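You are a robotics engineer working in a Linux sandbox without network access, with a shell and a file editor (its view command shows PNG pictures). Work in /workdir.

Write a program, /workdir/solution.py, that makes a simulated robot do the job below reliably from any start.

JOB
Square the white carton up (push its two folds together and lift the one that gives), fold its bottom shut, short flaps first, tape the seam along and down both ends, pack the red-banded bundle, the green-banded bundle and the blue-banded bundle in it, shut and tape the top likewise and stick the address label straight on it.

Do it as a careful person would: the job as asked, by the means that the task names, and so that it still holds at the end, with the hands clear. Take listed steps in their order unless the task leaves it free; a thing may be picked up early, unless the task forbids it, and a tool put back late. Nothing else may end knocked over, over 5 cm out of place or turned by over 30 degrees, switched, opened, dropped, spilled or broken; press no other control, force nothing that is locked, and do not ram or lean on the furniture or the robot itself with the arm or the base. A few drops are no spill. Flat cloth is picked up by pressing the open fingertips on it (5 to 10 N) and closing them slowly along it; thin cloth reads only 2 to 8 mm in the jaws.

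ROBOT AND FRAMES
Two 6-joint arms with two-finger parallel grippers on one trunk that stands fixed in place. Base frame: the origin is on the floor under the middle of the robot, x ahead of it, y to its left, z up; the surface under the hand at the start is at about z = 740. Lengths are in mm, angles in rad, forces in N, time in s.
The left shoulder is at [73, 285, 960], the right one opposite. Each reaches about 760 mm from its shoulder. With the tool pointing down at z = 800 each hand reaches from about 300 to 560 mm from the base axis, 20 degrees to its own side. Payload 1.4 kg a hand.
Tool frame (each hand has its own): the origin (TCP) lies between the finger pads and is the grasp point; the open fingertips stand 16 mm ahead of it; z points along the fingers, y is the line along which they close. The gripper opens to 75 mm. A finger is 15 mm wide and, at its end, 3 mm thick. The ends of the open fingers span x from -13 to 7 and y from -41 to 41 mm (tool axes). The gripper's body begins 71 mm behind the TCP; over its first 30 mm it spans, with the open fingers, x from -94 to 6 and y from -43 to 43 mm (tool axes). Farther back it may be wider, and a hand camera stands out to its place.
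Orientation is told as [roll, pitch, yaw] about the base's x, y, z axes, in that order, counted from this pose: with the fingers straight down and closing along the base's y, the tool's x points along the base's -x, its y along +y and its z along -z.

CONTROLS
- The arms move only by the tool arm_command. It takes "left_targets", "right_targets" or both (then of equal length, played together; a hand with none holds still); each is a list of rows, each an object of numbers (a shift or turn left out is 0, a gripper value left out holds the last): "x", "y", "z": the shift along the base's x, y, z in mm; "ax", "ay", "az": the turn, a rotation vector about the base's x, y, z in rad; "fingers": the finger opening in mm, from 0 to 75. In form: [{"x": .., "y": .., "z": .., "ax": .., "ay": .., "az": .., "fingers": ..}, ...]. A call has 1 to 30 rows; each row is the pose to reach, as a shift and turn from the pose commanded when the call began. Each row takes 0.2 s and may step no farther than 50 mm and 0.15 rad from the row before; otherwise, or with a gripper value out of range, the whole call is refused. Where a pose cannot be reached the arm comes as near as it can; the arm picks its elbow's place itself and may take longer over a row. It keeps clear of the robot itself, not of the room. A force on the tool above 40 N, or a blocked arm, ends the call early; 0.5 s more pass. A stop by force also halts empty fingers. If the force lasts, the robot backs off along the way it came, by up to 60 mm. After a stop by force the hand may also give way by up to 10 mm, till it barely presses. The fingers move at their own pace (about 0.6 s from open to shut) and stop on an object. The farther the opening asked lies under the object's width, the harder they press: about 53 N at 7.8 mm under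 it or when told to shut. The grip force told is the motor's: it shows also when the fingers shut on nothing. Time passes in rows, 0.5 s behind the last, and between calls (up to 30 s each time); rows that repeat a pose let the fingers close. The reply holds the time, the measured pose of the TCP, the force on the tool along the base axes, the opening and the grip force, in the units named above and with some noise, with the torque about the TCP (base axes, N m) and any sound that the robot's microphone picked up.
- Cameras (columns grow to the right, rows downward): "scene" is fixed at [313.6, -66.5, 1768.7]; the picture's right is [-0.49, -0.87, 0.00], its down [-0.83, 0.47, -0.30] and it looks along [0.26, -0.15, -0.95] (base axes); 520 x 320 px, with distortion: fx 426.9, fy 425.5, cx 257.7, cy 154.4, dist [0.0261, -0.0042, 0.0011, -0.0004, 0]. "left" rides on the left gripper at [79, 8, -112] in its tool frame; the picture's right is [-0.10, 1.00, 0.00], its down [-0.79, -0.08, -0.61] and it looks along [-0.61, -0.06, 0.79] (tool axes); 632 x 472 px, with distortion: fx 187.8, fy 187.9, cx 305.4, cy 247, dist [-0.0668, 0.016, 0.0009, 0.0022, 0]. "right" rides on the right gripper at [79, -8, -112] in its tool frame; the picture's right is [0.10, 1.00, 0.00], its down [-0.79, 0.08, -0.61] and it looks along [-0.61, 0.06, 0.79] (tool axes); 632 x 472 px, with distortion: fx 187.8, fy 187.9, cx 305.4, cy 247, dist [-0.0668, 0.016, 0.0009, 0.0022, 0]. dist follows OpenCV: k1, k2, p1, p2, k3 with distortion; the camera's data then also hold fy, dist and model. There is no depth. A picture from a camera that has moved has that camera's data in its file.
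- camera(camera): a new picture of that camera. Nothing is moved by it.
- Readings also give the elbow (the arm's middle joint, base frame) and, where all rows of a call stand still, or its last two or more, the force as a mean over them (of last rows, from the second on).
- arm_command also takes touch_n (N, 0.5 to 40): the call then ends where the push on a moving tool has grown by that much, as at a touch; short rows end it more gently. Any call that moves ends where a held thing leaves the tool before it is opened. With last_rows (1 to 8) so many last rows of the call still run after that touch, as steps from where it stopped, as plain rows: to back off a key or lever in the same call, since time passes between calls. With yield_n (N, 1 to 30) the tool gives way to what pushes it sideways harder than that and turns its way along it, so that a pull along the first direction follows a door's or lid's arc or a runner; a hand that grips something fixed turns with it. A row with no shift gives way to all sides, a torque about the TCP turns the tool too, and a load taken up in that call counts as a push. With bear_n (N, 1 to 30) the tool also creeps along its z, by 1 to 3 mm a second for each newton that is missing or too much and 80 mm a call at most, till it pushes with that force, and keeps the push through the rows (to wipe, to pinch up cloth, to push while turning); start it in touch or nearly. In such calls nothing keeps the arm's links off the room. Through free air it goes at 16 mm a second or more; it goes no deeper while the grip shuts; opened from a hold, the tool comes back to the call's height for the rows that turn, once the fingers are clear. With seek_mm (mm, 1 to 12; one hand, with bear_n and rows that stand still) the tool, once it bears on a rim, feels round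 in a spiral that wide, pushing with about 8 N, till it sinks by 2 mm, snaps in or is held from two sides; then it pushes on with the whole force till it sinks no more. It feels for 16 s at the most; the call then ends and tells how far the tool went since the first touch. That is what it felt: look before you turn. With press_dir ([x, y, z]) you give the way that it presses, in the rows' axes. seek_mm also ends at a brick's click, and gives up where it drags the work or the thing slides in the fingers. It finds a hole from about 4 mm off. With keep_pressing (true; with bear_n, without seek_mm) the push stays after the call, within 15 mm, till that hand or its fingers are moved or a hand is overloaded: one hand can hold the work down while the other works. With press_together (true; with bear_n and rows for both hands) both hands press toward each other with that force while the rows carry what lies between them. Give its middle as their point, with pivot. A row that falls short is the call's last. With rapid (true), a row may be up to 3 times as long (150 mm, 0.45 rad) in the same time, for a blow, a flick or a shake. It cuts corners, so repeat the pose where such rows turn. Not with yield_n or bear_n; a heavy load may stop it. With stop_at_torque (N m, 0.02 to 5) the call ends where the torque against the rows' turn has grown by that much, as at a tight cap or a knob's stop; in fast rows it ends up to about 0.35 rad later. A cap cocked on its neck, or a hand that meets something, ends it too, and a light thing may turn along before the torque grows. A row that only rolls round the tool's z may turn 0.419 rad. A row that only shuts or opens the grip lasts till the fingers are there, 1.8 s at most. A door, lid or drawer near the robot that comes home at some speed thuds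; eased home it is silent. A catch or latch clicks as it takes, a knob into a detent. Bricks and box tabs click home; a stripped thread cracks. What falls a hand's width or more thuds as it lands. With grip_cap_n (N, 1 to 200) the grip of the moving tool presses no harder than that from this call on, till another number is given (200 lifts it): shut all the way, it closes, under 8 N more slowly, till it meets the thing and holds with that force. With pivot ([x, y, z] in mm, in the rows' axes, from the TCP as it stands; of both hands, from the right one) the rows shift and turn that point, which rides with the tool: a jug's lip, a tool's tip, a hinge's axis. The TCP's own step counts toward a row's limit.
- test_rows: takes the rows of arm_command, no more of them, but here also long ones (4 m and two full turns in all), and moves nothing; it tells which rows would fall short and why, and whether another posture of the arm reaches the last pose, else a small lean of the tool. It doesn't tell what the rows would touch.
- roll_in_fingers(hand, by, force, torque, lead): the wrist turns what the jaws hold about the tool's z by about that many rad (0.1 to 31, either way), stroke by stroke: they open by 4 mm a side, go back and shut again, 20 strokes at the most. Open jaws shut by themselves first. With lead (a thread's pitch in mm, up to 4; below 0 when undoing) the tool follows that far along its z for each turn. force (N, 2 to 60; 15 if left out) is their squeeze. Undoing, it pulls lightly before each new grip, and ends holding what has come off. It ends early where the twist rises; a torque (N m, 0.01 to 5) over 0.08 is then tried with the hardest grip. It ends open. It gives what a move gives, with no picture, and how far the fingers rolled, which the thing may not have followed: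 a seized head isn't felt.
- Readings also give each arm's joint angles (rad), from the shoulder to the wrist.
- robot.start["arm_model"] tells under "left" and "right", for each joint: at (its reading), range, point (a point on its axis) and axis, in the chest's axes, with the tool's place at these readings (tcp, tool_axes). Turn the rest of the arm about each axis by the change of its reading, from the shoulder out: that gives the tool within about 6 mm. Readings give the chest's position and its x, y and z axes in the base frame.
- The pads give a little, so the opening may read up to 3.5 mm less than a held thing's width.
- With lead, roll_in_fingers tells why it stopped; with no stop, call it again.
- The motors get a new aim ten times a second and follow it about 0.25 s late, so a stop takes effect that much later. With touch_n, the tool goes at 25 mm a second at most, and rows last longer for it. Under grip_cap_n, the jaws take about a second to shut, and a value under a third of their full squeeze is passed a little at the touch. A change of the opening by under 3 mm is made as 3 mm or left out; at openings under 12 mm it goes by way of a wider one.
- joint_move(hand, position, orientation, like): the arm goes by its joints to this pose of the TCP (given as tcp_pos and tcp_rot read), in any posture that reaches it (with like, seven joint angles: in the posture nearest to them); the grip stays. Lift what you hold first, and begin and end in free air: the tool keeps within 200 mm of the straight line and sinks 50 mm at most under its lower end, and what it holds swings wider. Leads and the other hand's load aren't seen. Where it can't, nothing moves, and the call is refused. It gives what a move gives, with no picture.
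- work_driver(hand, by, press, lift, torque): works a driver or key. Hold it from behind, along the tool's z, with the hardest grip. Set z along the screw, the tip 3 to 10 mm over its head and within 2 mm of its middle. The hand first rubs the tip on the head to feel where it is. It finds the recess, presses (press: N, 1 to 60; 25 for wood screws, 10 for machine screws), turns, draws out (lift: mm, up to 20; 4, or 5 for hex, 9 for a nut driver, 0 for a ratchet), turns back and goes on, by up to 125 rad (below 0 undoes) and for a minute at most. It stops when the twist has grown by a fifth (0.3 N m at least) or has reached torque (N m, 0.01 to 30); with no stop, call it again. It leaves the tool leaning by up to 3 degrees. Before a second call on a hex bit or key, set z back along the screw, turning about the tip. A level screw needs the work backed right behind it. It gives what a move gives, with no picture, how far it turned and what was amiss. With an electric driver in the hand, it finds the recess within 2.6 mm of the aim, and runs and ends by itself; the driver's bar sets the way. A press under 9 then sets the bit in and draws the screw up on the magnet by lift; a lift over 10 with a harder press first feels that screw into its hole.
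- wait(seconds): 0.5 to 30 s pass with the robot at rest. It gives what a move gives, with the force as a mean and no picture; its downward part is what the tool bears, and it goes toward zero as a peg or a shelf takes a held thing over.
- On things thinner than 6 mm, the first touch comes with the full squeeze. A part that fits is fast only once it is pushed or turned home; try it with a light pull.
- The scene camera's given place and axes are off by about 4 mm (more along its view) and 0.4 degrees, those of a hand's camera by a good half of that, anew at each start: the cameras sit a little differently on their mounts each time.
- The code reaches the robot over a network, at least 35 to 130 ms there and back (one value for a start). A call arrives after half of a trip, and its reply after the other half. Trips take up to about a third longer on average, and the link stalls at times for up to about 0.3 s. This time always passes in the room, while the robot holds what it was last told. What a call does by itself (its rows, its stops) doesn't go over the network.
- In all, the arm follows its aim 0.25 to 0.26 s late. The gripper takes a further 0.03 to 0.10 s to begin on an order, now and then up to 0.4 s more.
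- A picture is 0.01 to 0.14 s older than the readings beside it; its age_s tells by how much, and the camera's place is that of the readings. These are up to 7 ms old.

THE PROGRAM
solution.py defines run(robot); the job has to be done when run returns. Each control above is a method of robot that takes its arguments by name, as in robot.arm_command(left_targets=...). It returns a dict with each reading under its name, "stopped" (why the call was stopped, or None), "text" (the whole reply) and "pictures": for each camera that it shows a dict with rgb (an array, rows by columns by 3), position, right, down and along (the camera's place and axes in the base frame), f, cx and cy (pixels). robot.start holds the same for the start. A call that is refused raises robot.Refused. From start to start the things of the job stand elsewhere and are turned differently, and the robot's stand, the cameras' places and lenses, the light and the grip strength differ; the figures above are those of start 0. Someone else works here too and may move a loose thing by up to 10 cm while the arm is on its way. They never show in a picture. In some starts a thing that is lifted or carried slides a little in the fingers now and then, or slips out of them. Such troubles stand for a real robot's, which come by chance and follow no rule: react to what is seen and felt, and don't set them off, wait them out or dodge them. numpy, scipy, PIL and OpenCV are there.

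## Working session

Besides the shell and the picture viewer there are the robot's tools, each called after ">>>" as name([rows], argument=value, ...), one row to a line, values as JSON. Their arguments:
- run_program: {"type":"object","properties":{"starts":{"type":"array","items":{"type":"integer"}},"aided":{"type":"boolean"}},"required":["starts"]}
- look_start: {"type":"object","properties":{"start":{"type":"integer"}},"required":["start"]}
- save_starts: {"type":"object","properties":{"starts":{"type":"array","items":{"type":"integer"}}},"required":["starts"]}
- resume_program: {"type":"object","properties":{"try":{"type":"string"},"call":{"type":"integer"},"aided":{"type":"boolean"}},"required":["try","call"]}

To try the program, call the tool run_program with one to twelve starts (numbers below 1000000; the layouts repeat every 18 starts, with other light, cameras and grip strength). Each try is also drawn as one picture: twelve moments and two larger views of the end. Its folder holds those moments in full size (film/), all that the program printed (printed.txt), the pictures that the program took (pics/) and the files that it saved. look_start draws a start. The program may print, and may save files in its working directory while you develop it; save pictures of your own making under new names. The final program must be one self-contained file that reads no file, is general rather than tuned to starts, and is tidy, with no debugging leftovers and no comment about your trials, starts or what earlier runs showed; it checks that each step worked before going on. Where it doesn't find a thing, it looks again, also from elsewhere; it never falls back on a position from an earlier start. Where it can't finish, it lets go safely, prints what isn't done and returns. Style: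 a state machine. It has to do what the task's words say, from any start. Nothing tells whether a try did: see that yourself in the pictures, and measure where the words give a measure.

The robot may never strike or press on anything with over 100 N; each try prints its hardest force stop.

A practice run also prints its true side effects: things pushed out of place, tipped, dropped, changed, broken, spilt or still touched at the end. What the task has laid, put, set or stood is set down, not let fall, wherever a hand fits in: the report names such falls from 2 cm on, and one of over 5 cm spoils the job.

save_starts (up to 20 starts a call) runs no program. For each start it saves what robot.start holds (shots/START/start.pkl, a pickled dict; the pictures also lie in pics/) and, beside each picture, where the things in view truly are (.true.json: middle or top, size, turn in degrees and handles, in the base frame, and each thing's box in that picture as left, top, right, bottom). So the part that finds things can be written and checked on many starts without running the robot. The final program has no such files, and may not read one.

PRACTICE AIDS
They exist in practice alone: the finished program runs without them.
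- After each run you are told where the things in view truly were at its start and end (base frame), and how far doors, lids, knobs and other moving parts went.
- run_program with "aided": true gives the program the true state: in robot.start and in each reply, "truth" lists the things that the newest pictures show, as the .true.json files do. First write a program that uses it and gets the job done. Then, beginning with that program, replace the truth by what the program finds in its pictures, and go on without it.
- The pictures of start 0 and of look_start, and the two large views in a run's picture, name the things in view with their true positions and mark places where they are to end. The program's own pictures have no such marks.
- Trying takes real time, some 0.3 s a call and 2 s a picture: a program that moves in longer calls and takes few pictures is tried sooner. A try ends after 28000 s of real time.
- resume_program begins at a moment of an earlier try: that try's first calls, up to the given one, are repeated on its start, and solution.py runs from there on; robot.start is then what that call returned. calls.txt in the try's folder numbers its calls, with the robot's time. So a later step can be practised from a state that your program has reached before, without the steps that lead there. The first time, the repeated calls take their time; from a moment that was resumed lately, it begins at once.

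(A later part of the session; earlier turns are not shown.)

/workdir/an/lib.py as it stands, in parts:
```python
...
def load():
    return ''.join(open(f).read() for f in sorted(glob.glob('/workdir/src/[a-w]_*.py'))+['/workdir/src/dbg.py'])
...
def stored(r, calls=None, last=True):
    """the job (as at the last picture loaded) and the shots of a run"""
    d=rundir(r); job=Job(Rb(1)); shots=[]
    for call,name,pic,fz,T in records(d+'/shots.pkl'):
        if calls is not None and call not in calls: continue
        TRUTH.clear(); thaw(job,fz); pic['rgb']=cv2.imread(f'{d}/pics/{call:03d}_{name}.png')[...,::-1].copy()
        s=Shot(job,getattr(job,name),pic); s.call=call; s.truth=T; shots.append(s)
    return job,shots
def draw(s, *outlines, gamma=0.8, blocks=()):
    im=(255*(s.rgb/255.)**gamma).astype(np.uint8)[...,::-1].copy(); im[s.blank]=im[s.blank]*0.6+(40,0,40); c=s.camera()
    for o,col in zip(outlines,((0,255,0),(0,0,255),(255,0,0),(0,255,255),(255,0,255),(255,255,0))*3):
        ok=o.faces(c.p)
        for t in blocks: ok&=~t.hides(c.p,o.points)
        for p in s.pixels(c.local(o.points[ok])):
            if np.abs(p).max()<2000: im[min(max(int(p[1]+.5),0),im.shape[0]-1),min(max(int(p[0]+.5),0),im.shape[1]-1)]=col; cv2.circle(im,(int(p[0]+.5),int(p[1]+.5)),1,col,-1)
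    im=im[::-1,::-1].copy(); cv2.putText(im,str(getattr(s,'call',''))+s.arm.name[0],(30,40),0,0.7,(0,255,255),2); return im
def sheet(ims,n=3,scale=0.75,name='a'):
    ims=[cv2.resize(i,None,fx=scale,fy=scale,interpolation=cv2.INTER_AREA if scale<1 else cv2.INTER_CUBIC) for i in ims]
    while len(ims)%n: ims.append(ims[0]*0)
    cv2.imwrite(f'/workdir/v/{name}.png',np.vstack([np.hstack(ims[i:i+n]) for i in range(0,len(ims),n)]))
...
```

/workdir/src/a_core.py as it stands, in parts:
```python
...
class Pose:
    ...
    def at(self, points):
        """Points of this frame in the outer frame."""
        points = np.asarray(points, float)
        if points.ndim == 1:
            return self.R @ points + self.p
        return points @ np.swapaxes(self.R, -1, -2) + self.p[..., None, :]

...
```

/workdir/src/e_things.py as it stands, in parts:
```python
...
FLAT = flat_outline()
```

>>> run_program(starts=[0,2,3,5,6,7,8,11,13,15,16,17], aided=true)

```text
start 0: the program ran to its end; ended at 59 s after 32 calls; force stops 0; side effects: none; picture: runs/078_start0/film.png
truly, at the start (base frame, mm): red-banded bundle middle [694.0, -12.0, 757.0], turned -123.0 degrees; white carton inside top [479.0, -303.0, 818.0], turned -173.0 degrees; green-banded bundle middle [444.0, -148.0, 757.0], turned -157.0 degrees; blue-banded bundle middle [647.0, -138.0, 757.0], turned 94.0 degrees; address label middle [766.0, -201.0, 815.0], turned -109.0 degrees; white carton back wall middle [336.0, -367.0, 751.0], turned to 178.0 degrees (shut 90.0, open 0.0); white carton back top flap middle [348.0, -455.0, 751.0], turned to 0.0 degrees (shut 90.0, open 0.0); white carton back bottom flap middle [325.0, -278.0, 751.0], turned to 0.0 degrees (shut 90.0, open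 0.0); white carton right bottom flap middle [291.0, -287.0, 744.0], turned to -0.0 degrees (shut 90.0, open 0.0); white carton front top flap middle [496.0, -436.0, 742.0], turned to 0.0 degrees (shut 90.0, open 0.0); white carton left wall middle [520.0, -343.0, 748.0], turned to 2.0 degrees (shut 90.0, open 0.0); white carton left top flap middle [531.0, -427.0, 748.0], turned to 0.0 degrees (shut 90.0, open 0.0); white carton front bottom flap middle [474.0, -259.0, 742.0], turned to 0.0 degrees (shut 90.0, open 0.0); white carton left bottom flap middle [509.0, -259.0, 748.0], turned to 0.0 degrees (shut 90.0, open 0.0); red tape gun middle [223.0, -677.0, 769.0], turned -36.0 degrees; carton leaflet middle [677.0, -596.0, 873.0], turned -139.0 degrees
truly, at the end (base frame, mm): red-banded bundle middle [694.0, -12.0, 757.0], turned -123.0 degrees; white carton inside top [479.0, -303.0, 818.0], turned -173.0 degrees; green-banded bundle middle [444.0, -148.0, 757.0], turned -157.0 degrees; blue-banded bundle middle [647.0, -138.0, 757.0], turned 94.0 degrees; address label middle [766.0, -201.0, 815.0], turned -109.0 degrees; white carton back top flap middle [348.0, -455.0, 751.0], turned to 0.0 degrees (shut 90.0, open 0.0); white carton back wall middle [336.0, -367.0, 751.0], turned to 178.0 degrees (shut 90.0, open 0.0); white carton back bottom flap middle [325.0, -278.0, 751.0], turned to 0.0 degrees (shut 90.0, open 0.0); white carton right bottom flap middle [291.0, -287.0, 744.0], turned to -0.0 degrees (shut 90.0, open 0.0); white carton front top flap middle [496.0, -436.0, 742.0], turned to 0.0 degrees (shut 90.0, open 0.0); red tape gun middle [223.0, -677.0, 769.0], turned -36.0 degrees
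truly, parts that move: white carton back wall turns from 90 (shut) to 0 (open) degrees: 178 at the start, 178 to 178 on the way, 178 at the end; white carton back top flap turns from 90 (shut) to 0 (open) degrees: 0 at the start, 0 to 0 on the way, 0 at the end; white carton back bottom flap turns from 90 (shut) to 0 (open) degrees: 0 at the start, 0 to 0 on the way, 0 at the end; white carton right bottom flap turns from 90 (shut) to 0 (open) degrees: -0 at the start, -0 to -0 on the way, -0 at the end; white carton front top flap turns from 90 (shut) to 0 (open) degrees: 0 at the start, 0 to 0 on the way, 0 at the end; white carton left wall turns from 90 (shut) to 0 (open) degrees: 2 at the start, 2 to 2 on the way, 2 at the end; white carton left top flap turns from 90 (shut) to 0 (open) degrees: 0 at the start, 0 to 0 on the way, 0 at the end; white carton front bottom flap turns from 90 (shut) to 0 (open) degrees: 0 at the start, 0 to 0 on the way, 0 at the end

start 2: the program crashed; ended at 12 s after 9 calls; force stops 0; side effects: none; picture: runs/078_start2/film.png
truly, at the start (base frame, mm): red-banded bundle middle [573.0, 25.0, 757.0], turned 38.0 degrees; white carton inside top [370.0, -274.0, 818.0], turned -159.0 degrees; green-banded bundle middle [546.0, -172.0, 757.0], turned -129.0 degrees; blue-banded bundle middle [599.0, -282.0, 757.0], turned 128.0 degrees; address label middle [667.0, -33.0, 815.0], turned -127.0 degrees; white carton back bottom flap middle [214.0, -285.0, 751.0], turned to 0.0 degrees (shut 90.0, open 0.0); white carton back wall middle [245.0, -368.0, 751.0], turned to 178.0 degrees (shut 90.0, open 0.0); white carton front bottom flap middle [354.0, -232.0, 742.0], turned to 0.0 degrees (shut 90.0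, open 0.0); white carton left bottom flap middle [388.0, -224.0, 748.0], turned to 0.0 degrees (shut 90.0, open 0.0); white carton left wall middle [418.0, -303.0, 748.0], turned to 2.0 degrees (shut 90.0, open 0.0); white carton right bottom flap middle [182.0, -301.0, 744.0], turned to -0.0 degrees (shut 90.0, open 0.0); white carton back top flap middle [277.0, -451.0, 751.0], turned to 0.0 degrees (shut 90.0, open 0.0); white carton front top flap middle [417.0, -399.0, 742.0], turned to 0.0 degrees (shut 90.0, open 0.0); white carton left top flap middle [448.0, -383.0, 748.0], turned to 0.0 degrees (shut 90.0, open 0.0); white carton right top flap middle [242.0, -460.0, 744.0], turned to -0.0 degrees (shut 90.0, open 0.0); red tape gun middle [200.0, -585.0, 769.0], turned -48.0 degrees
truly, at the end (base frame, mm): red-banded bundle middle [573.0, 25.0, 757.0], turned 38.0 degrees; white carton inside top [370.0, -274.0, 818.0], turned -159.0 degrees; green-banded bundle middle [546.0, -172.0, 757.0], turned -129.0 degrees; blue-banded bundle middle [599.0, -282.0, 757.0], turned 128.0 degrees; address label middle [667.0, -33.0, 815.0], turned -127.0 degrees; red tape gun middle [200.0, -585.0, 769.0], turned -48.0 degrees; white carton right top flap middle [242.0, -460.0, 744.0], turned to -0.0 degrees (shut 90.0, open 0.0); white carton back top flap middle [277.0, -451.0, 751.0], turned to 0.0 degrees (shut 90.0, open 0.0); white carton back wall middle [245.0, -368.0, 751.0], turned to 178.0 degrees (shut 90.0, open 0.0); white carton right bottom flap middle [182.0, -301.0, 744.0], turned to -0.0 degrees (shut 90.0, open 0.0); letter u block middle [-18.0, -668.0, 752.0], turned -127.0 degrees; white carton back bottom flap middle [214.0, -285.0, 751.0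], turned to 0.0 degrees (shut 90.0, open 0.0); letter t block middle [-71.0, -615.0, 752.0], turned 51.0 degrees; white carton front top flap middle [417.0, -399.0, 742.0], turned to 0.0 degrees (shut 90.0, open 0.0); letter r block middle [-59.0, -709.0, 752.0], turned -140.0 degrees
truly, parts that move: white carton back bottom flap turns from 90 (shut) to 0 (open) degrees: 0 at the start, 0 to 0 on the way, 0 at the end; white carton back wall turns from 90 (shut) to 0 (open) degrees: 178 at the start, 178 to 178 on the way, 178 at the end; white carton front bottom flap turns from 90 (shut) to 0 (open) degrees: 0 at the start, 0 to 0 on the way, 0 at the end; white carton left bottom flap turns from 90 (shut) to 0 (open) degrees: 0 at the start, 0 to 0 on the way, 0 at the end; white carton left wall turns from 90 (shut) to 0 (open) degrees: 2 at the start, 2 to 2 on the way, 2 at the end; white carton right bottom flap turns from 90 (shut) to 0 (open) degrees: -0 at the start, -0 to -0 on the way, -0 at the end; white carton back top flap turns from 90 (shut) to 0 (open) degrees: 0 at the start, 0 to 0 on the way, 0 at the end; white carton front top flap turns from 90 (shut) to 0 (open) degrees: 0 at the start, 0 to 0 on the way, 0 at the end
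flat 4 (14 40 -2.3) 2
Traceback (most recent call last):
  File "solution.py", line 1087, in run
    t = TRUTH['carton leaflet']; job.things['leaflet'] = Block(Pose(t['centre'], about(Z, t['yaw'] * DEG)), t['size'])
        ~~~~~^^^^^^^^^^^^^^^^^^
KeyError: 'carton leaflet'

start 3: the program ran to its end; ended at 51 s after 31 calls; force stops 0; side effects: none; picture: runs/078_start3/film.png
truly, at the start (base frame, mm): white carton middle [305.0, -297.0, 742.0], turned -97.0 degrees; red-banded bundle middle [530.0, 49.0, 757.0], turned 23.0 degrees; white carton inside top [260.0, -292.0, 818.0], turned -97.0 degrees; green-banded bundle middle [372.0, -62.0, 757.0], turned -128.0 degrees; blue-banded bundle middle [519.0, -120.0, 757.0], turned -28.0 degrees; address label middle [632.0, -172.0, 815.0], turned -129.0 degrees; white carton left wall middle [309.0, -262.0, 748.0], turned to 2.0 degrees (shut 90.0, open 0.0); white carton left bottom flap middle [225.0, -252.0, 748.0], turned to 0.0 degrees (shut 90.0, open 0.0); white carton left top flap middle [393.0, -272.0, 748.0], turned to 0.0 degrees (shut 90.0, open 0.0); white carton front bottom flap middle [216.0, -286.0, 742.0], turned to 0.0 degrees (shut 90.0, open 0.0); white carton front top flap middle [393.0, -308.0, 742.0], turned to 0.0 degrees (shut 90.0, open 0.0); white carton back wall middle [287.0, -446.0, 751.0], turned to 178.0 degrees (shut 90.0, open 0.0); white carton back bottom flap middle [198.0, -435.0, 751.0], turned to 0.0 degrees (shut 90.0, open 0.0); white carton back top flap middle [375.0, -457.0, 751.0], turned to 0.0 degrees (shut 90.0, open 0.0); label feeder middle [652.0, -188.0, 777.0], turned -129.0 degrees; carton leaflet middle [597.0, -544.0,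 873.0], turned -139.0 degrees
truly, at the end (base frame, mm): white carton middle [305.0, -297.0, 742.0], turned -97.0 degrees; red-banded bundle middle [530.0, 49.0, 757.0], turned 23.0 degrees; white carton inside top [260.0, -292.0, 818.0], turned -97.0 degrees; green-banded bundle middle [372.0, -62.0, 757.0], turned -128.0 degrees; blue-banded bundle middle [519.0, -120.0, 757.0], turned -28.0 degrees; address label middle [632.0, -172.0, 815.0], turned -129.0 degrees; white carton back wall middle [287.0, -446.0, 751.0], turned to 178.0 degrees (shut 90.0, open 0.0); white carton back top flap middle [375.0, -457.0, 751.0], turned to 0.0 degrees (shut 90.0, open 0.0); white carton back bottom flap middle [198.0, -435.0, 751.0], turned to 0.0 degrees (shut 90.0, open 0.0); white carton left wall middle [309.0, -262.0, 748.0], turned to 2.0 degrees (shut 90.0, open 0.0); white carton front top flap middle [393.0, -308.0, 742.0], turned to 0.0 degrees (shut 90.0, open 0.0); white carton front bottom flap middle [216.0, -286.0, 742.0], turned to 0.0 degrees (shut 90.0, open 0.0); white carton left top flap middle [393.0, -272.0, 748.0], turned to 0.0 degrees (shut 90.0, open 0.0); white carton left bottom flap middle [225.0, -252.0, 748.0], turned to 0.0 degrees (shut 90.0, open 0.0); carton leaflet middle [597.0, -544.0, 873.0], turned -139.0 degrees; red tape gun middle [63.0, -574.0, 769.0], turned -25.0 degrees
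truly, parts that move: white carton left wall turns from 90 (shut) to 0 (open) degrees: 2 at the start, 2 to 2 on the way, 2 at the end; white carton left bottom flap turns from 90 (shut) to 0 (open) degrees: 0 at the start, 0 to 0 on the way, 0 at the end; white carton left top flap turns from 90 (shut) to 0 (open) degrees: 0 at the start, 0 to 0 on the way, 0 at the end; white carton front bottom flap turns from 90 (shut) to 0 (open) degrees: 0 at the start, 0 to 0 on the way, 0 at the end; white carton front top flap turns from 90 (shut) to 0 (open) degrees: 0 at the start, 0 to 0 on the way, 0 at the end; white carton back wall turns from 90 (shut) to 0 (open) degrees: 178 at the start, 178 to 178 on the way, 178 at the end; white carton back bottom flap turns from 90 (shut) to 0 (open) degrees: 0 at the start, 0 to 0 on the way, 0 at the end; white carton back top flap turns from 90 (shut) to 0 (open) degrees: 0 at the start, 0 to 0 on the way, 0 at the end

start 5: the program ran to its end; ended at 49 s after 31 calls; force stops 0; side effects: none; picture: runs/078_start5/film.png
truly, at the start (base frame, mm): white carton middle [345.0, -82.0, 742.0], turned -144.0 degrees; red-banded bundle middle [563.0, 204.0, 757.0], turned -50.0 degrees; white carton inside top [319.0, -46.0, 818.0], turned -144.0 degrees; green-banded bundle middle [488.0, 94.0, 757.0], turned 78.0 degrees; blue-banded bundle middle [564.0, -19.0, 757.0], turned 108.0 degrees; address label middle [679.0, 99.0, 815.0], turned -129.0 degrees; carton leaflet middle [606.0, -317.0, 873.0], turned -119.0 degrees; white carton back top flap middle [275.0, -242.0, 751.0], turned to 0.0 degrees (shut 90.0, open 0.0); white carton front top flap middle [397.0, -154.0, 742.0], turned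 to 0.0 degrees (shut 90.0, open 0.0); white carton left top flap middle [423.0, -131.0, 748.0], turned to 0.0 degrees (shut 90.0, open 0.0); white carton back wall middle [223.0, -170.0, 751.0], turned to 178.0 degrees (shut 90.0, open 0.0); white carton left wall middle [373.0, -62.0, 748.0], turned to 2.0 degrees (shut 90.0, open 0.0); red tape gun middle [110.0, -450.0, 769.0], turned -22.0 degrees; white carton back bottom flap middle [171.0, -98.0, 751.0], turned to 0.0 degrees (shut 90.0, open 0.0); white carton front bottom flap middle [293.0, -10.0, 742.0], turned to 0.0 degrees (shut 90.0, open 0.0); white carton left bottom flap middle [323.0, 7.0, 748.0], turned to 0.0 degrees (shut 90.0, open 0.0)
truly, at the end (base frame, mm): white carton middle [345.0, -82.0, 742.0], turned -144.0 degrees; red-banded bundle middle [563.0, 204.0, 757.0], turned -50.0 degrees; white carton inside top [319.0, -46.0, 818.0], turned -144.0 degrees; green-banded bundle middle [488.0, 94.0, 757.0], turned 78.0 degrees; blue-banded bundle middle [564.0, -19.0, 757.0], turned 108.0 degrees; address label middle [679.0, 99.0, 815.0], turned -129.0 degrees; red tape gun middle [110.0, -450.0, 769.0], turned -22.0 degrees; white carton back top flap middle [275.0, -242.0, 751.0], turned to 0.0 degrees (shut 90.0, open 0.0)
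truly, parts that move: white carton back top flap turns from 90 (shut) to 0 (open) degrees: 0 at the start, 0 to 0 on the way, 0 at the end; white carton front top flap turns from 90 (shut) to 0 (open) degrees: 0 at the start, 0 to 0 on the way, 0 at the end; white carton left top flap turns from 90 (shut) to 0 (open) degrees: 0 at the start, 0 to 0 on the way, 0 at the end; white carton back wall turns from 90 (shut) to 0 (open) degrees: 178 at the start, 178 to 178 on the way, 178 at the end; white carton left wall turns from 90 (shut) to 0 (open) degrees: 2 at the start, 2 to 2 on the way, 2 at the end; white carton back bottom flap turns from 90 (shut) to 0 (open) degrees: 0 at the start, 0 to 0 on the way, 0 at the end; white carton front bottom flap turns from 90 (shut) to 0 (open) degrees: 0 at the start, 0 to 0 on the way, 0 at the end; white carton left bottom flap turns from 90 (shut) to 0 (open) degrees: 0 at the start, 0 to 0 on the way, 0 at the end

start 6: the program ran to its end; ended at 47 s after 32 calls; force stops 0; side effects: none; picture: runs/078_start6/film.png
truly, at the start (base frame, mm): red-banded bundle middle [506.0, -210.0, 757.0], turned -76.0 degrees; white carton inside top [280.0, -216.0, 818.0], turned -135.0 degrees; green-banded bundle middle [407.0, -18.0, 757.0], turned 102.0 degrees; blue-banded bundle middle [508.0, 81.0, 757.0], turned -119.0 degrees; address label middle [590.0, -110.0, 815.0], turned -135.0 degrees; white carton front top flap middle [374.0, -310.0, 742.0], turned to 0.0 degrees (shut 90.0, open 0.0); white carton back top flap middle [268.0, -416.0, 751.0], turned to 0.0 degrees (shut 90.0, open 0.0); white carton left top flap middle [396.0, -283.0, 748.0], turned to 0.0 degrees (shut 90.0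, open 0.0); white carton back wall middle [205.0, -354.0, 751.0], turned to 178.0 degrees (shut 90.0, open 0.0); white carton left wall middle [336.0, -223.0, 748.0], turned to 2.0 degrees (shut 90.0, open 0.0); carton leaflet middle [505.0, -547.0, 873.0], turned -135.0 degrees; white carton left bottom flap middle [276.0, -163.0, 748.0], turned to 0.0 degrees (shut 90.0, open 0.0); white carton front bottom flap middle [248.0, -185.0, 742.0], turned to 0.0 degrees (shut 90.0, open 0.0); white carton back bottom flap middle [142.0, -291.0, 751.0], turned to 0.0 degrees (shut 90.0, open 0.0); red tape gun middle [30.0, -548.0, 769.0], turned -35.0 degrees; label feeder middle [609.0, -128.0, 777.0], turned -135.0 degrees
truly, at the end (base frame, mm): red-banded bundle middle [506.0, -210.0, 757.0], turned -76.0 degrees; white carton inside top [280.0, -216.0, 818.0], turned -135.0 degrees; green-banded bundle middle [407.0, -18.0, 757.0], turned 102.0 degrees; blue-banded bundle middle [508.0, 81.0, 757.0], turned -119.0 degrees; address label middle [590.0, -110.0, 815.0], turned -135.0 degrees; white carton back top flap middle [268.0, -416.0, 751.0], turned to 0.0 degrees (shut 90.0, open 0.0); white carton back wall middle [205.0, -354.0, 751.0], turned to 178.0 degrees (shut 90.0, open 0.0); carton leaflet middle [505.0, -547.0, 873.0], turned -135.0 degrees; white carton front top flap middle [374.0, -310.0, 742.0], turned to 0.0 degrees (shut 90.0, open 0.0); white carton back bottom flap middle [142.0, -291.0, 751.0], turned to 0.0 degrees (shut 90.0, open 0.0); white carton left top flap middle [396.0, -283.0, 748.0], turned to 0.0 degrees (shut 90.0, open 0.0); white carton left wall middle [336.0, -223.0, 748.0], turned to 2.0 degrees (shut 90.0, open 0.0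); red tape gun middle [30.0, -548.0, 769.0], turned -35.0 degrees
truly, parts that move: white carton front top flap turns from 90 (shut) to 0 (open) degrees: 0 at the start, 0 to 0 on the way, 0 at the end; white carton back top flap turns from 90 (shut) to 0 (open) degrees: 0 at the start, 0 to 0 on the way, 0 at the end; white carton left top flap turns from 90 (shut) to 0 (open) degrees: 0 at the start, 0 to 0 on the way, 0 at the end; white carton back wall turns from 90 (shut) to 0 (open) degrees: 178 at the start, 178 to 178 on the way, 178 at the end; white carton left wall turns from 90 (shut) to 0 (open) degrees: 2 at the start, 2 to 2 on the way, 2 at the end; white carton left bottom flap turns from 90 (shut) to 0 (open) degrees: 0 at the start, 0 to 0 on the way, 0 at the end; white carton front bottom flap turns from 90 (shut) to 0 (open) degrees: 0 at the start, 0 to 0 on the way, 0 at the end; white carton back bottom flap turns from 90 (shut) to 0 (open) degrees: 0 at the start, 0 to 0 on the way, 0 at the end

start 7: the program ran to its end; ended at 43 s after 31 calls; force stops 0; side effects: none; picture: runs/078_start7/film.png
truly, at the start (base frame, mm): red-banded bundle middle [593.0, 129.0, 757.0], turned -144.0 degrees; white carton inside top [389.0, -101.0, 818.0], turned -139.0 degrees; green-banded bundle middle [503.0, 47.0, 757.0], turned -130.0 degrees; blue-banded bundle middle [661.0, -11.0, 757.0], turned 154.0 degrees; address label middle [709.0, -129.0, 815.0], turned -126.0 degrees; white carton back bottom flap middle [247.0, -167.0, 751.0], turned to 0.0 degrees (shut 90.0, open 0.0); white carton back wall middle [306.0, -234.0, 751.0], turned to 178.0 degrees (shut 90.0, open 0.0); white carton right bottom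 flap middle [224.0, -193.0, 744.0], turned to -0.0 degrees (shut 90.0, open 0.0); white carton front bottom flap middle [360.0, -68.0, 742.0], turned to 0.0 degrees (shut 90.0, open 0.0); white carton left bottom flap middle [389.0, -48.0, 748.0], turned to 0.0 degrees (shut 90.0, open 0.0); white carton left wall middle [445.0, -111.0, 748.0], turned to 2.0 degrees (shut 90.0, open 0.0); white carton back top flap middle [365.0, -300.0, 751.0], turned to 0.0 degrees (shut 90.0, open 0.0); white carton front top flap middle [477.0, -201.0, 742.0], turned to 0.0 degrees (shut 90.0, open 0.0); white carton left top flap middle [501.0, -175.0, 748.0], turned to 0.0 degrees (shut 90.0, open 0.0); red tape gun middle [227.0, -513.0, 769.0], turned -44.0 degrees
truly, at the end (base frame, mm): red-banded bundle middle [593.0, 129.0, 757.0], turned -144.0 degrees; white carton inside top [389.0, -101.0, 818.0], turned -139.0 degrees; green-banded bundle middle [503.0, 47.0, 757.0], turned -130.0 degrees; blue-banded bundle middle [661.0, -11.0, 757.0], turned 154.0 degrees; address label middle [709.0, -129.0, 815.0], turned -126.0 degrees; red tape gun middle [287.0, -507.0, 769.0], turned -68.0 degrees; white carton back top flap middle [365.0, -300.0, 751.0], turned to 0.0 degrees (shut 90.0, open 0.0); white carton back wall middle [306.0, -234.0, 751.0], turned to 178.0 degrees (shut 90.0, open 0.0)
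truly, parts that move: white carton back bottom flap turns from 90 (shut) to 0 (open) degrees: 0 at the start, 0 to 0 on the way, 0 at the end; white carton back wall turns from 90 (shut) to 0 (open) degrees: 178 at the start, 178 to 178 on the way, 178 at the end; white carton right bottom flap turns from 90 (shut) to 0 (open) degrees: -0 at the start, -0 to -0 on the way, -0 at the end; white carton front bottom flap turns from 90 (shut) to 0 (open) degrees: 0 at the start, 0 to 0 on the way, 0 at the end; white carton left bottom flap turns from 90 (shut) to 0 (open) degrees: 0 at the start, 0 to 0 on the way, 0 at the end; white carton left wall turns from 90 (shut) to 0 (open) degrees: 2 at the start, 2 to 2 on the way, 2 at the end; white carton back top flap turns from 90 (shut) to 0 (open) degrees: 0 at the start, 0 to 0 on the way, 0 at the end; white carton front top flap turns from 90 (shut) to 0 (open) degrees: 0 at the start, 0 to 0 on the way, 0 at the end

start 8: the program ran to its end; ended at 29 s after 19 calls; force stops 0; side effects: none; picture: runs/078_start8/film.png
truly, at the start (base frame, mm): white carton middle [256.0, -212.0, 742.0], turned -128.0 degrees; red-banded bundle middle [496.0, 60.0, 757.0], turned -149.0 degrees; white carton inside top [221.0, -184.0, 818.0], turned -128.0 degrees; green-banded bundle middle [533.0, -80.0, 757.0], turned 131.0 degrees; blue-banded bundle middle [448.0, -121.0, 757.0], turned -61.0 degrees; address label middle [660.0, -149.0, 815.0], turned -109.0 degrees; white carton left top flap middle [345.0, -237.0, 748.0], turned to 0.0 degrees (shut 90.0, open 0.0); white carton front top flap middle [326.0, -267.0, 742.0], turned to 0.0 degrees (shut 90.0, open 0.0); white carton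 left wall middle [278.0, -184.0, 748.0], turned to 2.0 degrees (shut 90.0, open 0.0); white carton back top flap middle [232.0, -384.0, 751.0], turned to 0.0 degrees (shut 90.0, open 0.0); white carton left bottom flap middle [212.0, -131.0, 748.0], turned to 0.0 degrees (shut 90.0, open 0.0); white carton back wall middle [163.0, -329.0, 751.0], turned to 178.0 degrees (shut 90.0, open 0.0); white carton front bottom flap middle [187.0, -156.0, 742.0], turned to 0.0 degrees (shut 90.0, open 0.0); white carton back bottom flap middle [93.0, -274.0, 751.0], turned to 0.0 degrees (shut 90.0, open 0.0); carton leaflet middle [509.0, -487.0, 873.0], turned -126.0 degrees; label feeder middle [684.0, -158.0, 777.0], turned -109.0 degrees
truly, at the end (base frame, mm): white carton middle [256.0, -212.0, 742.0], turned -128.0 degrees; red-banded bundle middle [496.0, 60.0, 757.0], turned -149.0 degrees; white carton inside top [221.0, -184.0, 818.0], turned -128.0 degrees; green-banded bundle middle [533.0, -80.0, 757.0], turned 131.0 degrees; blue-banded bundle middle [448.0, -121.0, 757.0], turned -61.0 degrees; address label middle [660.0, -149.0, 815.0], turned -109.0 degrees; carton leaflet middle [509.0, -487.0, 873.0], turned -126.0 degrees; white carton back top flap middle [232.0, -384.0, 751.0], turned to 0.0 degrees (shut 90.0, open 0.0); white carton back wall middle [163.0, -329.0, 751.0], turned to 178.0 degrees (shut 90.0, open 0.0); white carton front top flap middle [326.0, -267.0, 742.0], turned to 0.0 degrees (shut 90.0, open 0.0); white carton left top flap middle [345.0, -237.0, 748.0], turned to 0.0 degrees (shut 90.0, open 0.0)
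truly, parts that move: white carton left top flap turns from 90 (shut) to 0 (open) degrees: 0 at the start, 0 to 0 on the way, 0 at the end; white carton front top flap turns from 90 (shut) to 0 (open) degrees: 0 at the start, 0 to 0 on the way, 0 at the end; white carton left wall turns from 90 (shut) to 0 (open) degrees: 2 at the start, 2 to 2 on the way, 2 at the end; white carton back top flap turns from 90 (shut) to 0 (open) degrees: 0 at the start, 0 to 0 on the way, 0 at the end; white carton left bottom flap turns from 90 (shut) to 0 (open) degrees: 0 at the start, 0 to 0 on the way, 0 at the end; white carton back wall turns from 90 (shut) to 0 (open) degrees: 178 at the start, 178 to 178 on the way, 178 at the end; white carton front bottom flap turns from 90 (shut) to 0 (open) degrees: 0 at the start, 0 to 0 on the way, 0 at the end; white carton back bottom flap turns from 90 (shut) to 0 (open) degrees: 0 at the start, 0 to 0 on the way, 0 at the end

start 11: the program ran to its end; ended at 54 s after 32 calls; force stops 0; side effects: none; picture: runs/078_start11/film.png
truly, at the start (base frame, mm): red-banded bundle middle [682.0, 93.0, 757.0], turned -57.0 degrees; white carton inside top [340.0, -78.0, 818.0], turned -137.0 degrees; green-banded bundle middle [469.0, 85.0, 757.0], turned 31.0 degrees; blue-banded bundle middle [573.0, 157.0, 757.0], turned -122.0 degrees; address label middle [725.0, -115.0, 815.0], turned -141.0 degrees; white carton back wall middle [261.0, -213.0, 751.0], turned to 178.0 degrees (shut 90.0, open 0.0); white carton back bottom flap middle [200.0, -148.0, 751.0], turned to 0.0 degrees (shut 90.0, open 0.0); white carton left wall middle [396.0, -87.0, 748.0], turned to 2.0 degrees (shut 90.0, open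 0.0); white carton front bottom flap middle [310.0, -46.0, 742.0], turned to 0.0 degrees (shut 90.0, open 0.0); white carton back top flap middle [322.0, -278.0, 751.0], turned to 0.0 degrees (shut 90.0, open 0.0); white carton left bottom flap middle [338.0, -25.0, 748.0], turned to 0.0 degrees (shut 90.0, open 0.0); white carton front top flap middle [431.0, -176.0, 742.0], turned to 0.0 degrees (shut 90.0, open 0.0); white carton left top flap middle [454.0, -149.0, 748.0], turned to 0.0 degrees (shut 90.0, open 0.0)
truly, at the end (base frame, mm): red-banded bundle middle [682.0, 93.0, 757.0], turned -57.0 degrees; white carton inside top [340.0, -78.0, 818.0], turned -137.0 degrees; green-banded bundle middle [469.0, 85.0, 757.0], turned 31.0 degrees; blue-banded bundle middle [573.0, 157.0, 757.0], turned -122.0 degrees; address label middle [725.0, -115.0, 815.0], turned -141.0 degrees; red tape gun middle [180.0, -524.0, 769.0], turned -54.0 degrees; white carton back top flap middle [322.0, -278.0, 751.0], turned to 0.0 degrees (shut 90.0, open 0.0); white carton back wall middle [261.0, -213.0, 751.0], turned to 178.0 degrees (shut 90.0, open 0.0)
truly, parts that move: white carton back wall turns from 90 (shut) to 0 (open) degrees: 178 at the start, 178 to 178 on the way, 178 at the end; white carton back bottom flap turns from 90 (shut) to 0 (open) degrees: 0 at the start, 0 to 0 on the way, 0 at the end; white carton left wall turns from 90 (shut) to 0 (open) degrees: 2 at the start, 2 to 2 on the way, 2 at the end; white carton front bottom flap turns from 90 (shut) to 0 (open) degrees: 0 at the start, 0 to 0 on the way, 0 at the end; white carton back top flap turns from 90 (shut) to 0 (open) degrees: 0 at the start, 0 to 0 on the way, 0 at the end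; white carton left bottom flap turns from 90 (shut) to 0 (open) degrees: 0 at the start, 0 to 0 on the way, 0 at the end; white carton front top flap turns from 90 (shut) to 0 (open) degrees: 0 at the start, 0 to 0 on the way, 0 at the end; white carton left top flap turns from 90 (shut) to 0 (open) degrees: 0 at the start, 0 to 0 on the way, 0 at the end

start 13: the program ran to its end; ended at 44 s after 31 calls; force stops 0; side effects: none; picture: runs/078_start13/film.png
truly, at the start (base frame, mm): red-banded bundle middle [554.0, -24.0, 757.0], turned 110.0 degrees; white carton inside top [300.0, -204.0, 818.0], turned -134.0 degrees; green-banded bundle middle [442.0, -66.0, 757.0], turned -23.0 degrees; blue-banded bundle middle [532.0, -218.0, 757.0], turned 125.0 degrees; address label middle [667.0, -176.0, 815.0], turned -138.0 degrees; white carton back top flap middle [292.0, -404.0, 751.0], turned to 0.0 degrees (shut 90.0, open 0.0); white carton back wall middle [229.0, -342.0, 751.0], turned to 178.0 degrees (shut 90.0, open 0.0); white carton front top flap middle [397.0, -296.0, 742.0], turned to 0.0 degrees (shut 90.0, open 0.0); white carton right top flap middle [265.0, -427.0, 744.0], turned to -0.0 degrees (shut 90.0, open 0.0); white carton left top flap middle [418.0, -268.0, 748.0], turned to 0.0 degrees (shut 90.0, open 0.0); white carton right wall middle [204.0, -368.0, 744.0], turned to 2.0 degrees (shut 90.0, open 0.0); white carton left wall middle [357.0, -209.0, 748.0], turned to 2.0 degrees (shut 90.0, open 0.0); white carton left bottom flap middle [296.0, -150.0, 748.0], turned to 0.0 degrees (shut 90.0, open 0.0); white carton back bottom flap middle [165.0, -281.0, 751.0], turned to 0.0 degrees (shut 90.0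, open 0.0); carton leaflet middle [522.0, -499.0, 873.0], turned -136.0 degrees; white carton front bottom flap middle [269.0, -173.0, 742.0], turned to 0.0 degrees (shut 90.0, open 0.0)
truly, at the end (base frame, mm): red-banded bundle middle [554.0, -24.0, 757.0], turned 110.0 degrees; white carton inside top [300.0, -204.0, 818.0], turned -134.0 degrees; green-banded bundle middle [442.0, -66.0, 757.0], turned -23.0 degrees; blue-banded bundle middle [532.0, -218.0, 757.0], turned 125.0 degrees; address label middle [667.0, -176.0, 815.0], turned -138.0 degrees; white carton back top flap middle [292.0, -404.0, 751.0], turned to 0.0 degrees (shut 90.0, open 0.0); carton leaflet middle [522.0, -499.0, 873.0], turned -136.0 degrees; white carton right top flap middle [265.0, -427.0, 744.0], turned to -0.0 degrees (shut 90.0, open 0.0); white carton back wall middle [229.0, -342.0, 751.0], turned to 178.0 degrees (shut 90.0, open 0.0); white carton right wall middle [204.0, -368.0, 744.0], turned to 2.0 degrees (shut 90.0, open 0.0); red tape gun middle [121.0, -594.0, 769.0], turned -29.0 degrees; white carton front top flap middle [397.0, -296.0, 742.0], turned to 0.0 degrees (shut 90.0, open 0.0); white carton back bottom flap middle [165.0, -281.0, 751.0], turned to 0.0 degrees (shut 90.0, open 0.0); white carton left top flap middle [418.0, -268.0, 748.0], turned to 0.0 degrees (shut 90.0, open 0.0)
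truly, parts that move: white carton back top flap turns from 90 (shut) to 0 (open) degrees: 0 at the start, 0 to 0 on the way, 0 at the end; white carton back wall turns from 90 (shut) to 0 (open) degrees: 178 at the start, 178 to 178 on the way, 178 at the end; white carton front top flap turns from 90 (shut) to 0 (open) degrees: 0 at the start, 0 to 0 on the way, 0 at the end; white carton right top flap turns from 90 (shut) to 0 (open) degrees: -0 at the start, -0 to -0 on the way, -0 at the end; white carton left top flap turns from 90 (shut) to 0 (open) degrees: 0 at the start, 0 to 0 on the way, 0 at the end; white carton right wall turns from 90 (shut) to 0 (open) degrees: 2 at the start, 2 to 2 on the way, 2 at the end; white carton left wall turns from 90 (shut) to 0 (open) degrees: 2 at the start, 2 to 2 on the way, 2 at the end; white carton left bottom flap turns from 90 (shut) to 0 (open) degrees: 0 at the start, 0 to 0 on the way, 0 at the end

start 15: the program ran to its end; ended at 48 s after 31 calls; force stops 0; side effects: none; picture: runs/078_start15/film.png
truly, at the start (base frame, mm): red-banded bundle middle [480.0, 35.0, 757.0], turned 9.0 degrees; white carton inside top [315.0, -251.0, 818.0], turned -135.0 degrees; green-banded bundle middle [403.0, -64.0, 757.0], turned -131.0 degrees; blue-banded bundle middle [527.0, -207.0, 757.0], turned 146.0 degrees; address label middle [626.0, -145.0, 815.0], turned -135.0 degrees; white carton left bottom flap middle [311.0, -198.0, 748.0], turned to 0.0 degrees (shut 90.0, open 0.0); white carton back bottom flap middle [178.0, -326.0, 751.0], turned to 0.0 degrees (shut 90.0, open 0.0); white carton back wall middle [240.0, -389.0, 751.0], turned to 178.0 degrees (shut 90.0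, open 0.0); white carton front bottom flap middle [284.0, -220.0, 742.0], turned to 0.0 degrees (shut 90.0, open 0.0); white carton left wall middle [371.0, -258.0, 748.0], turned to 2.0 degrees (shut 90.0, open 0.0); white carton right wall middle [216.0, -414.0, 744.0], turned to 2.0 degrees (shut 90.0, open 0.0); white carton back top flap middle [303.0, -452.0, 751.0], turned to 0.0 degrees (shut 90.0, open 0.0); white carton front top flap middle [409.0, -346.0, 742.0], turned to 0.0 degrees (shut 90.0, open 0.0); white carton left top flap middle [431.0, -318.0, 748.0], turned to 0.0 degrees (shut 90.0, open 0.0); red tape gun middle [66.0, -583.0, 769.0], turned -35.0 degrees; label feeder middle [644.0, -163.0, 777.0], turned -135.0 degrees
truly, at the end (base frame, mm): red-banded bundle middle [480.0, 35.0, 757.0], turned 9.0 degrees; white carton inside top [315.0, -251.0, 818.0], turned -135.0 degrees; green-banded bundle middle [403.0, -64.0, 757.0], turned -131.0 degrees; blue-banded bundle middle [527.0, -207.0, 757.0], turned 146.0 degrees; address label middle [626.0, -145.0, 815.0], turned -135.0 degrees; white carton back top flap middle [303.0, -452.0, 751.0], turned to 0.0 degrees (shut 90.0, open 0.0); white carton back wall middle [240.0, -389.0, 751.0], turned to 178.0 degrees (shut 90.0, open 0.0); white carton right wall middle [216.0, -414.0, 744.0], turned to 2.0 degrees (shut 90.0, open 0.0); white carton back bottom flap middle [178.0, -326.0, 751.0], turned to 0.0 degrees (shut 90.0, open 0.0); white carton front top flap middle [409.0, -346.0, 742.0], turned to 0.0 degrees (shut 90.0, open 0.0); carton leaflet middle [540.0, -582.0, 873.0], turned -135.0 degrees; white carton left top flap middle [431.0, -318.0, 748.0], turned to 0.0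 degrees (shut 90.0, open 0.0); white carton left wall middle [371.0, -258.0, 748.0], turned to 2.0 degrees (shut 90.0, open 0.0); red tape gun middle [97.0, -584.0, 769.0], turned -45.0 degrees; white carton front bottom flap middle [284.0, -220.0, 742.0], turned to 0.0 degrees (shut 90.0, open 0.0)
truly, parts that move: white carton left bottom flap turns from 90 (shut) to 0 (open) degrees: 0 at the start, 0 to 0 on the way, 0 at the end; white carton back bottom flap turns from 90 (shut) to 0 (open) degrees: 0 at the start, 0 to 0 on the way, 0 at the end; white carton back wall turns from 90 (shut) to 0 (open) degrees: 178 at the start, 178 to 178 on the way, 178 at the end; white carton front bottom flap turns from 90 (shut) to 0 (open) degrees: 0 at the start, 0 to 0 on the way, 0 at the end; white carton left wall turns from 90 (shut) to 0 (open) degrees: 2 at the start, 2 to 2 on the way, 2 at the end; white carton right wall turns from 90 (shut) to 0 (open) degrees: 2 at the start, 2 to 2 on the way, 2 at the end; white carton back top flap turns from 90 (shut) to 0 (open) degrees: 0 at the start, 0 to 0 on the way, 0 at the end; white carton front top flap turns from 90 (shut) to 0 (open) degrees: 0 at the start, 0 to 0 on the way, 0 at the end

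start 16: the program ran to its end; ended at 55 s after 32 calls; force stops 0; side effects: none; picture: runs/078_start16/film.png
truly, at the start (base frame, mm): white carton middle [331.0, -301.0, 742.0], turned -124.0 degrees; red-banded bundle middle [580.0, -15.0, 757.0], turned 122.0 degrees; white carton inside top [294.0, -276.0, 818.0], turned -124.0 degrees; green-banded bundle middle [369.0, -58.0, 757.0], turned -133.0 degrees; blue-banded bundle middle [483.0, -145.0, 757.0], turned -157.0 degrees; address label middle [680.0, -128.0, 815.0], turned -164.0 degrees; white carton left bottom flap middle [280.0, -224.0, 748.0], turned to 0.0 degrees (shut 90.0, open 0.0); white carton left wall middle [350.0, -272.0, 748.0], turned to 2.0 degrees (shut 90.0, open 0.0); white carton front bottom flap middle [257.0, -251.0, 742.0], turned to 0.0 degrees (shut 90.0, open 0.0); white carton left top flap middle [421.0, -319.0, 748.0], turned to 0.0 degrees (shut 90.0, open 0.0); white carton front top flap middle [404.0, -351.0, 742.0], turned to 0.0 degrees (shut 90.0, open 0.0); white carton back bottom flap middle [173.0, -375.0, 751.0], turned to 0.0 degrees (shut 90.0, open 0.0); white carton back wall middle [247.0, -425.0, 751.0], turned to 178.0 degrees (shut 90.0, open 0.0); white carton right bottom flap middle [157.0, -407.0, 744.0], turned to -0.0 degrees (shut 90.0, open 0.0); white carton right wall middle [227.0, -454.0, 744.0], turned to 2.0 degrees (shut 90.0, open 0.0); white carton back top flap middle [320.0, -475.0, 751.0], turned to 0.0 degrees (shut 90.0, open 0.0)
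truly, at the end (base frame, mm): white carton middle [331.0, -301.0, 742.0], turned -124.0 degrees; red-banded bundle middle [580.0, -15.0, 757.0], turned 122.0 degrees; white carton inside top [294.0, -276.0, 818.0], turned -124.0 degrees; green-banded bundle middle [369.0, -58.0, 757.0], turned -133.0 degrees; blue-banded bundle middle [483.0, -145.0, 757.0], turned -157.0 degrees; address label middle [680.0, -128.0, 815.0], turned -164.0 degrees; white carton back wall middle [247.0, -425.0, 751.0], turned to 178.0 degrees (shut 90.0, open 0.0); white carton back top flap middle [320.0, -475.0, 751.0], turned to 0.0 degrees (shut 90.0, open 0.0); carton leaflet middle [491.0, -555.0, 873.0], turned -133.0 degrees; white carton right wall middle [227.0, -454.0, 744.0], turned to 2.0 degrees (shut 90.0, open 0.0); white carton right top flap middle [297.0, -502.0, 744.0], turned to -0.0 degrees (shut 90.0, open 0.0); white carton back bottom flap middle [173.0, -375.0, 751.0], turned to 0.0 degrees (shut 90.0, open 0.0); white carton right bottom flap middle [157.0, -407.0, 744.0], turned to -0.0 degrees (shut 90.0, open 0.0); white carton front top flap middle [404.0, -351.0, 742.0], turned to 0.0 degrees (shut 90.0, open 0.0); white carton left wall middle [350.0, -272.0, 748.0], turned to 2.0 degrees (shut 90.0, open 0.0); white carton left top flap middle [421.0, -319.0, 748.0], turned to 0.0 degrees (shut 90.0, open 0.0)
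truly, parts that move: white carton left bottom flap turns from 90 (shut) to 0 (open) degrees: 0 at the start, 0 to 0 on the way, 0 at the end; white carton left wall turns from 90 (shut) to 0 (open) degrees: 2 at the start, 2 to 2 on the way, 2 at the end; white carton front bottom flap turns from 90 (shut) to 0 (open) degrees: 0 at the start, 0 to 0 on the way, 0 at the end; white carton left top flap turns from 90 (shut) to 0 (open) degrees: 0 at the start, 0 to 0 on the way, 0 at the end; white carton front top flap turns from 90 (shut) to 0 (open) degrees: 0 at the start, 0 to 0 on the way, 0 at the end; white carton back bottom flap turns from 90 (shut) to 0 (open) degrees: 0 at the start, 0 to 0 on the way, 0 at the end; white carton back wall turns from 90 (shut) to 0 (open) degrees: 178 at the start, 178 to 178 on the way, 178 at the end; white carton right bottom flap turns from 90 (shut) to 0 (open) degrees: -0 at the start, -0 to -0 on the way, -0 at the end

start 17: the program crashed; ended at 11 s after 9 calls; force stops 0; side effects: none; picture: runs/078_start17/film.png
truly, at the start (base frame, mm): red-banded bundle middle [671.0, -99.0, 757.0], turned 14.0 degrees; white carton inside top [348.0, -271.0, 818.0], turned -117.0 degrees; green-banded bundle middle [536.0, -51.0, 757.0], turned 14.0 degrees; blue-banded bundle middle [632.0, -246.0, 757.0], turned -13.0 degrees; address label middle [773.0, -175.0, 815.0], turned -120.0 degrees; white carton left bottom flap middle [329.0, -221.0, 748.0], turned to 0.0 degrees (shut 90.0, open 0.0); white carton front bottom flap middle [309.0, -251.0, 742.0], turned to 0.0 degrees (shut 90.0, open 0.0); white carton left wall middle [404.0, -260.0, 748.0], turned to 2.0 degrees (shut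 90.0, open 0.0); white carton back bottom flap middle [240.0, -384.0, 751.0], turned to 0.0 degrees (shut 90.0, open 0.0); white carton back wall middle [319.0, -425.0, 751.0], turned to 178.0 degrees (shut 90.0, open 0.0); white carton left top flap middle [480.0, -299.0, 748.0], turned to 0.0 degrees (shut 90.0, open 0.0); white carton front top flap middle [467.0, -332.0, 742.0], turned to 0.0 degrees (shut 90.0, open 0.0); white carton back top flap middle [398.0, -466.0, 751.0], turned to 0.0 degrees (shut 90.0, open 0.0)
truly, at the end (base frame, mm): red-banded bundle middle [671.0, -99.0, 757.0], turned 14.0 degrees; white carton inside top [348.0, -271.0, 818.0], turned -117.0 degrees; green-banded bundle middle [536.0, -51.0, 757.0], turned 14.0 degrees; blue-banded bundle middle [632.0, -246.0, 757.0], turned -13.0 degrees; address label middle [773.0, -175.0, 815.0], turned -120.0 degrees; red tape gun middle [238.0, -651.0, 769.0], turned -44.0 degrees; white carton back bottom flap middle [240.0, -384.0, 751.0], turned to 0.0 degrees (shut 90.0, open 0.0); white carton back wall middle [319.0, -425.0, 751.0], turned to 178.0 degrees (shut 90.0, open 0.0); letter u block middle [18.0, -704.0, 752.0], turned -127.0 degrees; letter t block middle [-35.0, -651.0, 752.0], turned 51.0 degrees; white carton back top flap middle [398.0, -466.0, 751.0], turned to 0.0 degrees (shut 90.0, open 0.0); letter r block middle [-23.0, -745.0, 752.0], turned -140.0 degrees; letter f block middle [-77.0, -692.0, 752.0], turned -129.0 degrees
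truly, parts that move: white carton left bottom flap turns from 90 (shut) to 0 (open) degrees: 0 at the start, 0 to 0 on the way, 0 at the end; white carton front bottom flap turns from 90 (shut) to 0 (open) degrees: 0 at the start, 0 to 0 on the way, 0 at the end; white carton left wall turns from 90 (shut) to 0 (open) degrees: 2 at the start, 2 to 2 on the way, 2 at the end; white carton back bottom flap turns from 90 (shut) to 0 (open) degrees: 0 at the start, 0 to 0 on the way, 0 at the end; white carton back wall turns from 90 (shut) to 0 (open) degrees: 178 at the start, 178 to 178 on the way, 178 at the end; white carton left top flap turns from 90 (shut) to 0 (open) degrees: 0 at the start, 0 to 0 on the way, 0 at the end; white carton front top flap turns from 90 (shut) to 0 (open) degrees: 0 at the start, 0 to 0 on the way, 0 at the end; white carton back top flap turns from 90 (shut) to 0 (open) degrees: 0 at the start, 0 to 0 on the way, 0 at the end
flat 4 (28 50 -0.3) 1
Traceback (most recent call last):
  File "solution.py", line 1087, in run
    t = TRUTH['carton leaflet']; job.things['leaflet'] = Block(Pose(t['centre'], about(Z, t['yaw'] * DEG)), t['size'])
        ~~~~~^^^^^^^^^^^^^^^^^^
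KeyError: 'carton leaflet'
```

```bash
cd /workdir && for d in runs/078_*; do echo "$(basename $d): $(grep -v '^ *$' $d/printed.txt | head -3 | cut -c1-130 | tr '\n' ' ')"; done; python3 - <<'E'
exec(open('/workdir/an/lib.py').read()); exec(load())
job,S=stored('078_start6'); sheet([draw(s,FLAT.at(job.flat)) for s in S[:6]],3,0.72)
E
```

```text
078_start0: flat 4 (2 -18 1.6) 1 SHORT 26 right row 9 (row 9: the arm would meet the robot's body; short by 6.0 mm and 0.035 rad) cal 14 (-14 -1 0.3) [ 0.  -0.7  1.2  1.3 -0.1  0.7  0.   0.   6.1  3.4 -0.5 -1.9 -0.2  0.1  0.1] 53 
078_start11: flat 3 (-4 -1 1.9) 1 cal 13 (-11 -2 -0.5) [ 0.  -0.4  0.5  1.3  1.1  1.9 -0.   0.   1.9 -0.2  2.1  2.3 -0.2  0.2  0.2] 52 
078_start13: flat 4 (-3 -32 4.1) 2 SHORT 20 right row 3 (row 3: the arm would meet the robot's body; short by 10.0 mm and 0.105 rad) SHORT 22 right row 1 (row 1: the arm would meet the robot's body; short by 1.0 mm and 0.07 rad) 
078_start15: flat 4 (-4 -17 1.4) 1 SHORT 26 right row 7 (row 7: the arm would meet the robot's body; short by 8.0 mm and 0.07 rad) SHORT 28 right row 1 (row 1: the arm would meet the robot's body; short by 3.0 mm and 0.052 rad) 
078_start16: flat 4 (4 17 -3.3) 1 SHORT 18 right row 15 (row 15: the arm would meet the robot's body; short by 6.0 mm and 0.105 rad) cal 14 (-1 -5 -0.2) [ 0.   0.  -0.6  0.1  0.8 -4.5  0.  -0.   0.3 -1.   1.5 -2.1 -0.1  0.1 -0. ] 53 
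078_start17: flat 4 (28 50 -0.3) 1 Traceback (most recent call last):   File "<frozen runpy>", line 203, in _run_module_as_main 
078_start2: flat 4 (14 40 -2.3) 2 Traceback (most recent call last):   File "<frozen runpy>", line 203, in _run_module_as_main 
078_start3: flat 4 (14 14 1.1) 1 SHORT 20 right row 10 (row 10: the arm would meet the robot's body; short by 6.0 mm and 0.157 rad) SHORT 22 right row 1 (row 1: the arm would meet the robot's body; short by 2.0 mm and 0.052 rad) 
078_start5: flat 3 (31 29 -3.9) 2 SHORT 26 right row 10 (row 10: the arm would meet the robot's body; short by 10.0 mm and 0.087 rad) SHORT 28 right row 1 (row 1: the arm would meet the robot's body; short by 6.0 mm and 0.07 rad) 
078_start6: flat 4 (-13 13 2.0) 2 SHORT 12 right row 3 (row 3: the arm would meet the robot's body; short by 3.0 mm and 0.017 rad) SHORT 14 right row 1 (row 1: the arm would meet the robot's body; short by 7.0 mm and 0.052 rad) 
078_start7: flat 3 (-0 -31 3.4) 1 SHORT 22 right row 8 (row 8: the arm would meet the robot's body; short by 4.0 mm and 0.122 rad) SHORT 24 right row 1 (row 1: the arm would meet the robot's body; short by 7.0 mm and 0.07 rad) 
078_start8: flat 3 (278 -275 3.9) 1 cal 4 (272 -264 2.8) [-0.3  2.9  1.  -0.2  0.1  1.7 -0.2 -0.1 -1.2  8.6 -1.6  1.4  0.   0.1 -0. ] 29 [ WARN:0@0.199] global loadsave.cpp:275 findDecoder imread_('/workdir/runs/078_start6/pics/003_right.png'): can't open/read file: check file path/integrity
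Traceback (most recent call last):
  File "<stdin>", line 2, in <module>
  File "<string>", line 20, in stored
TypeError: 'NoneType' object is not subscriptable
```

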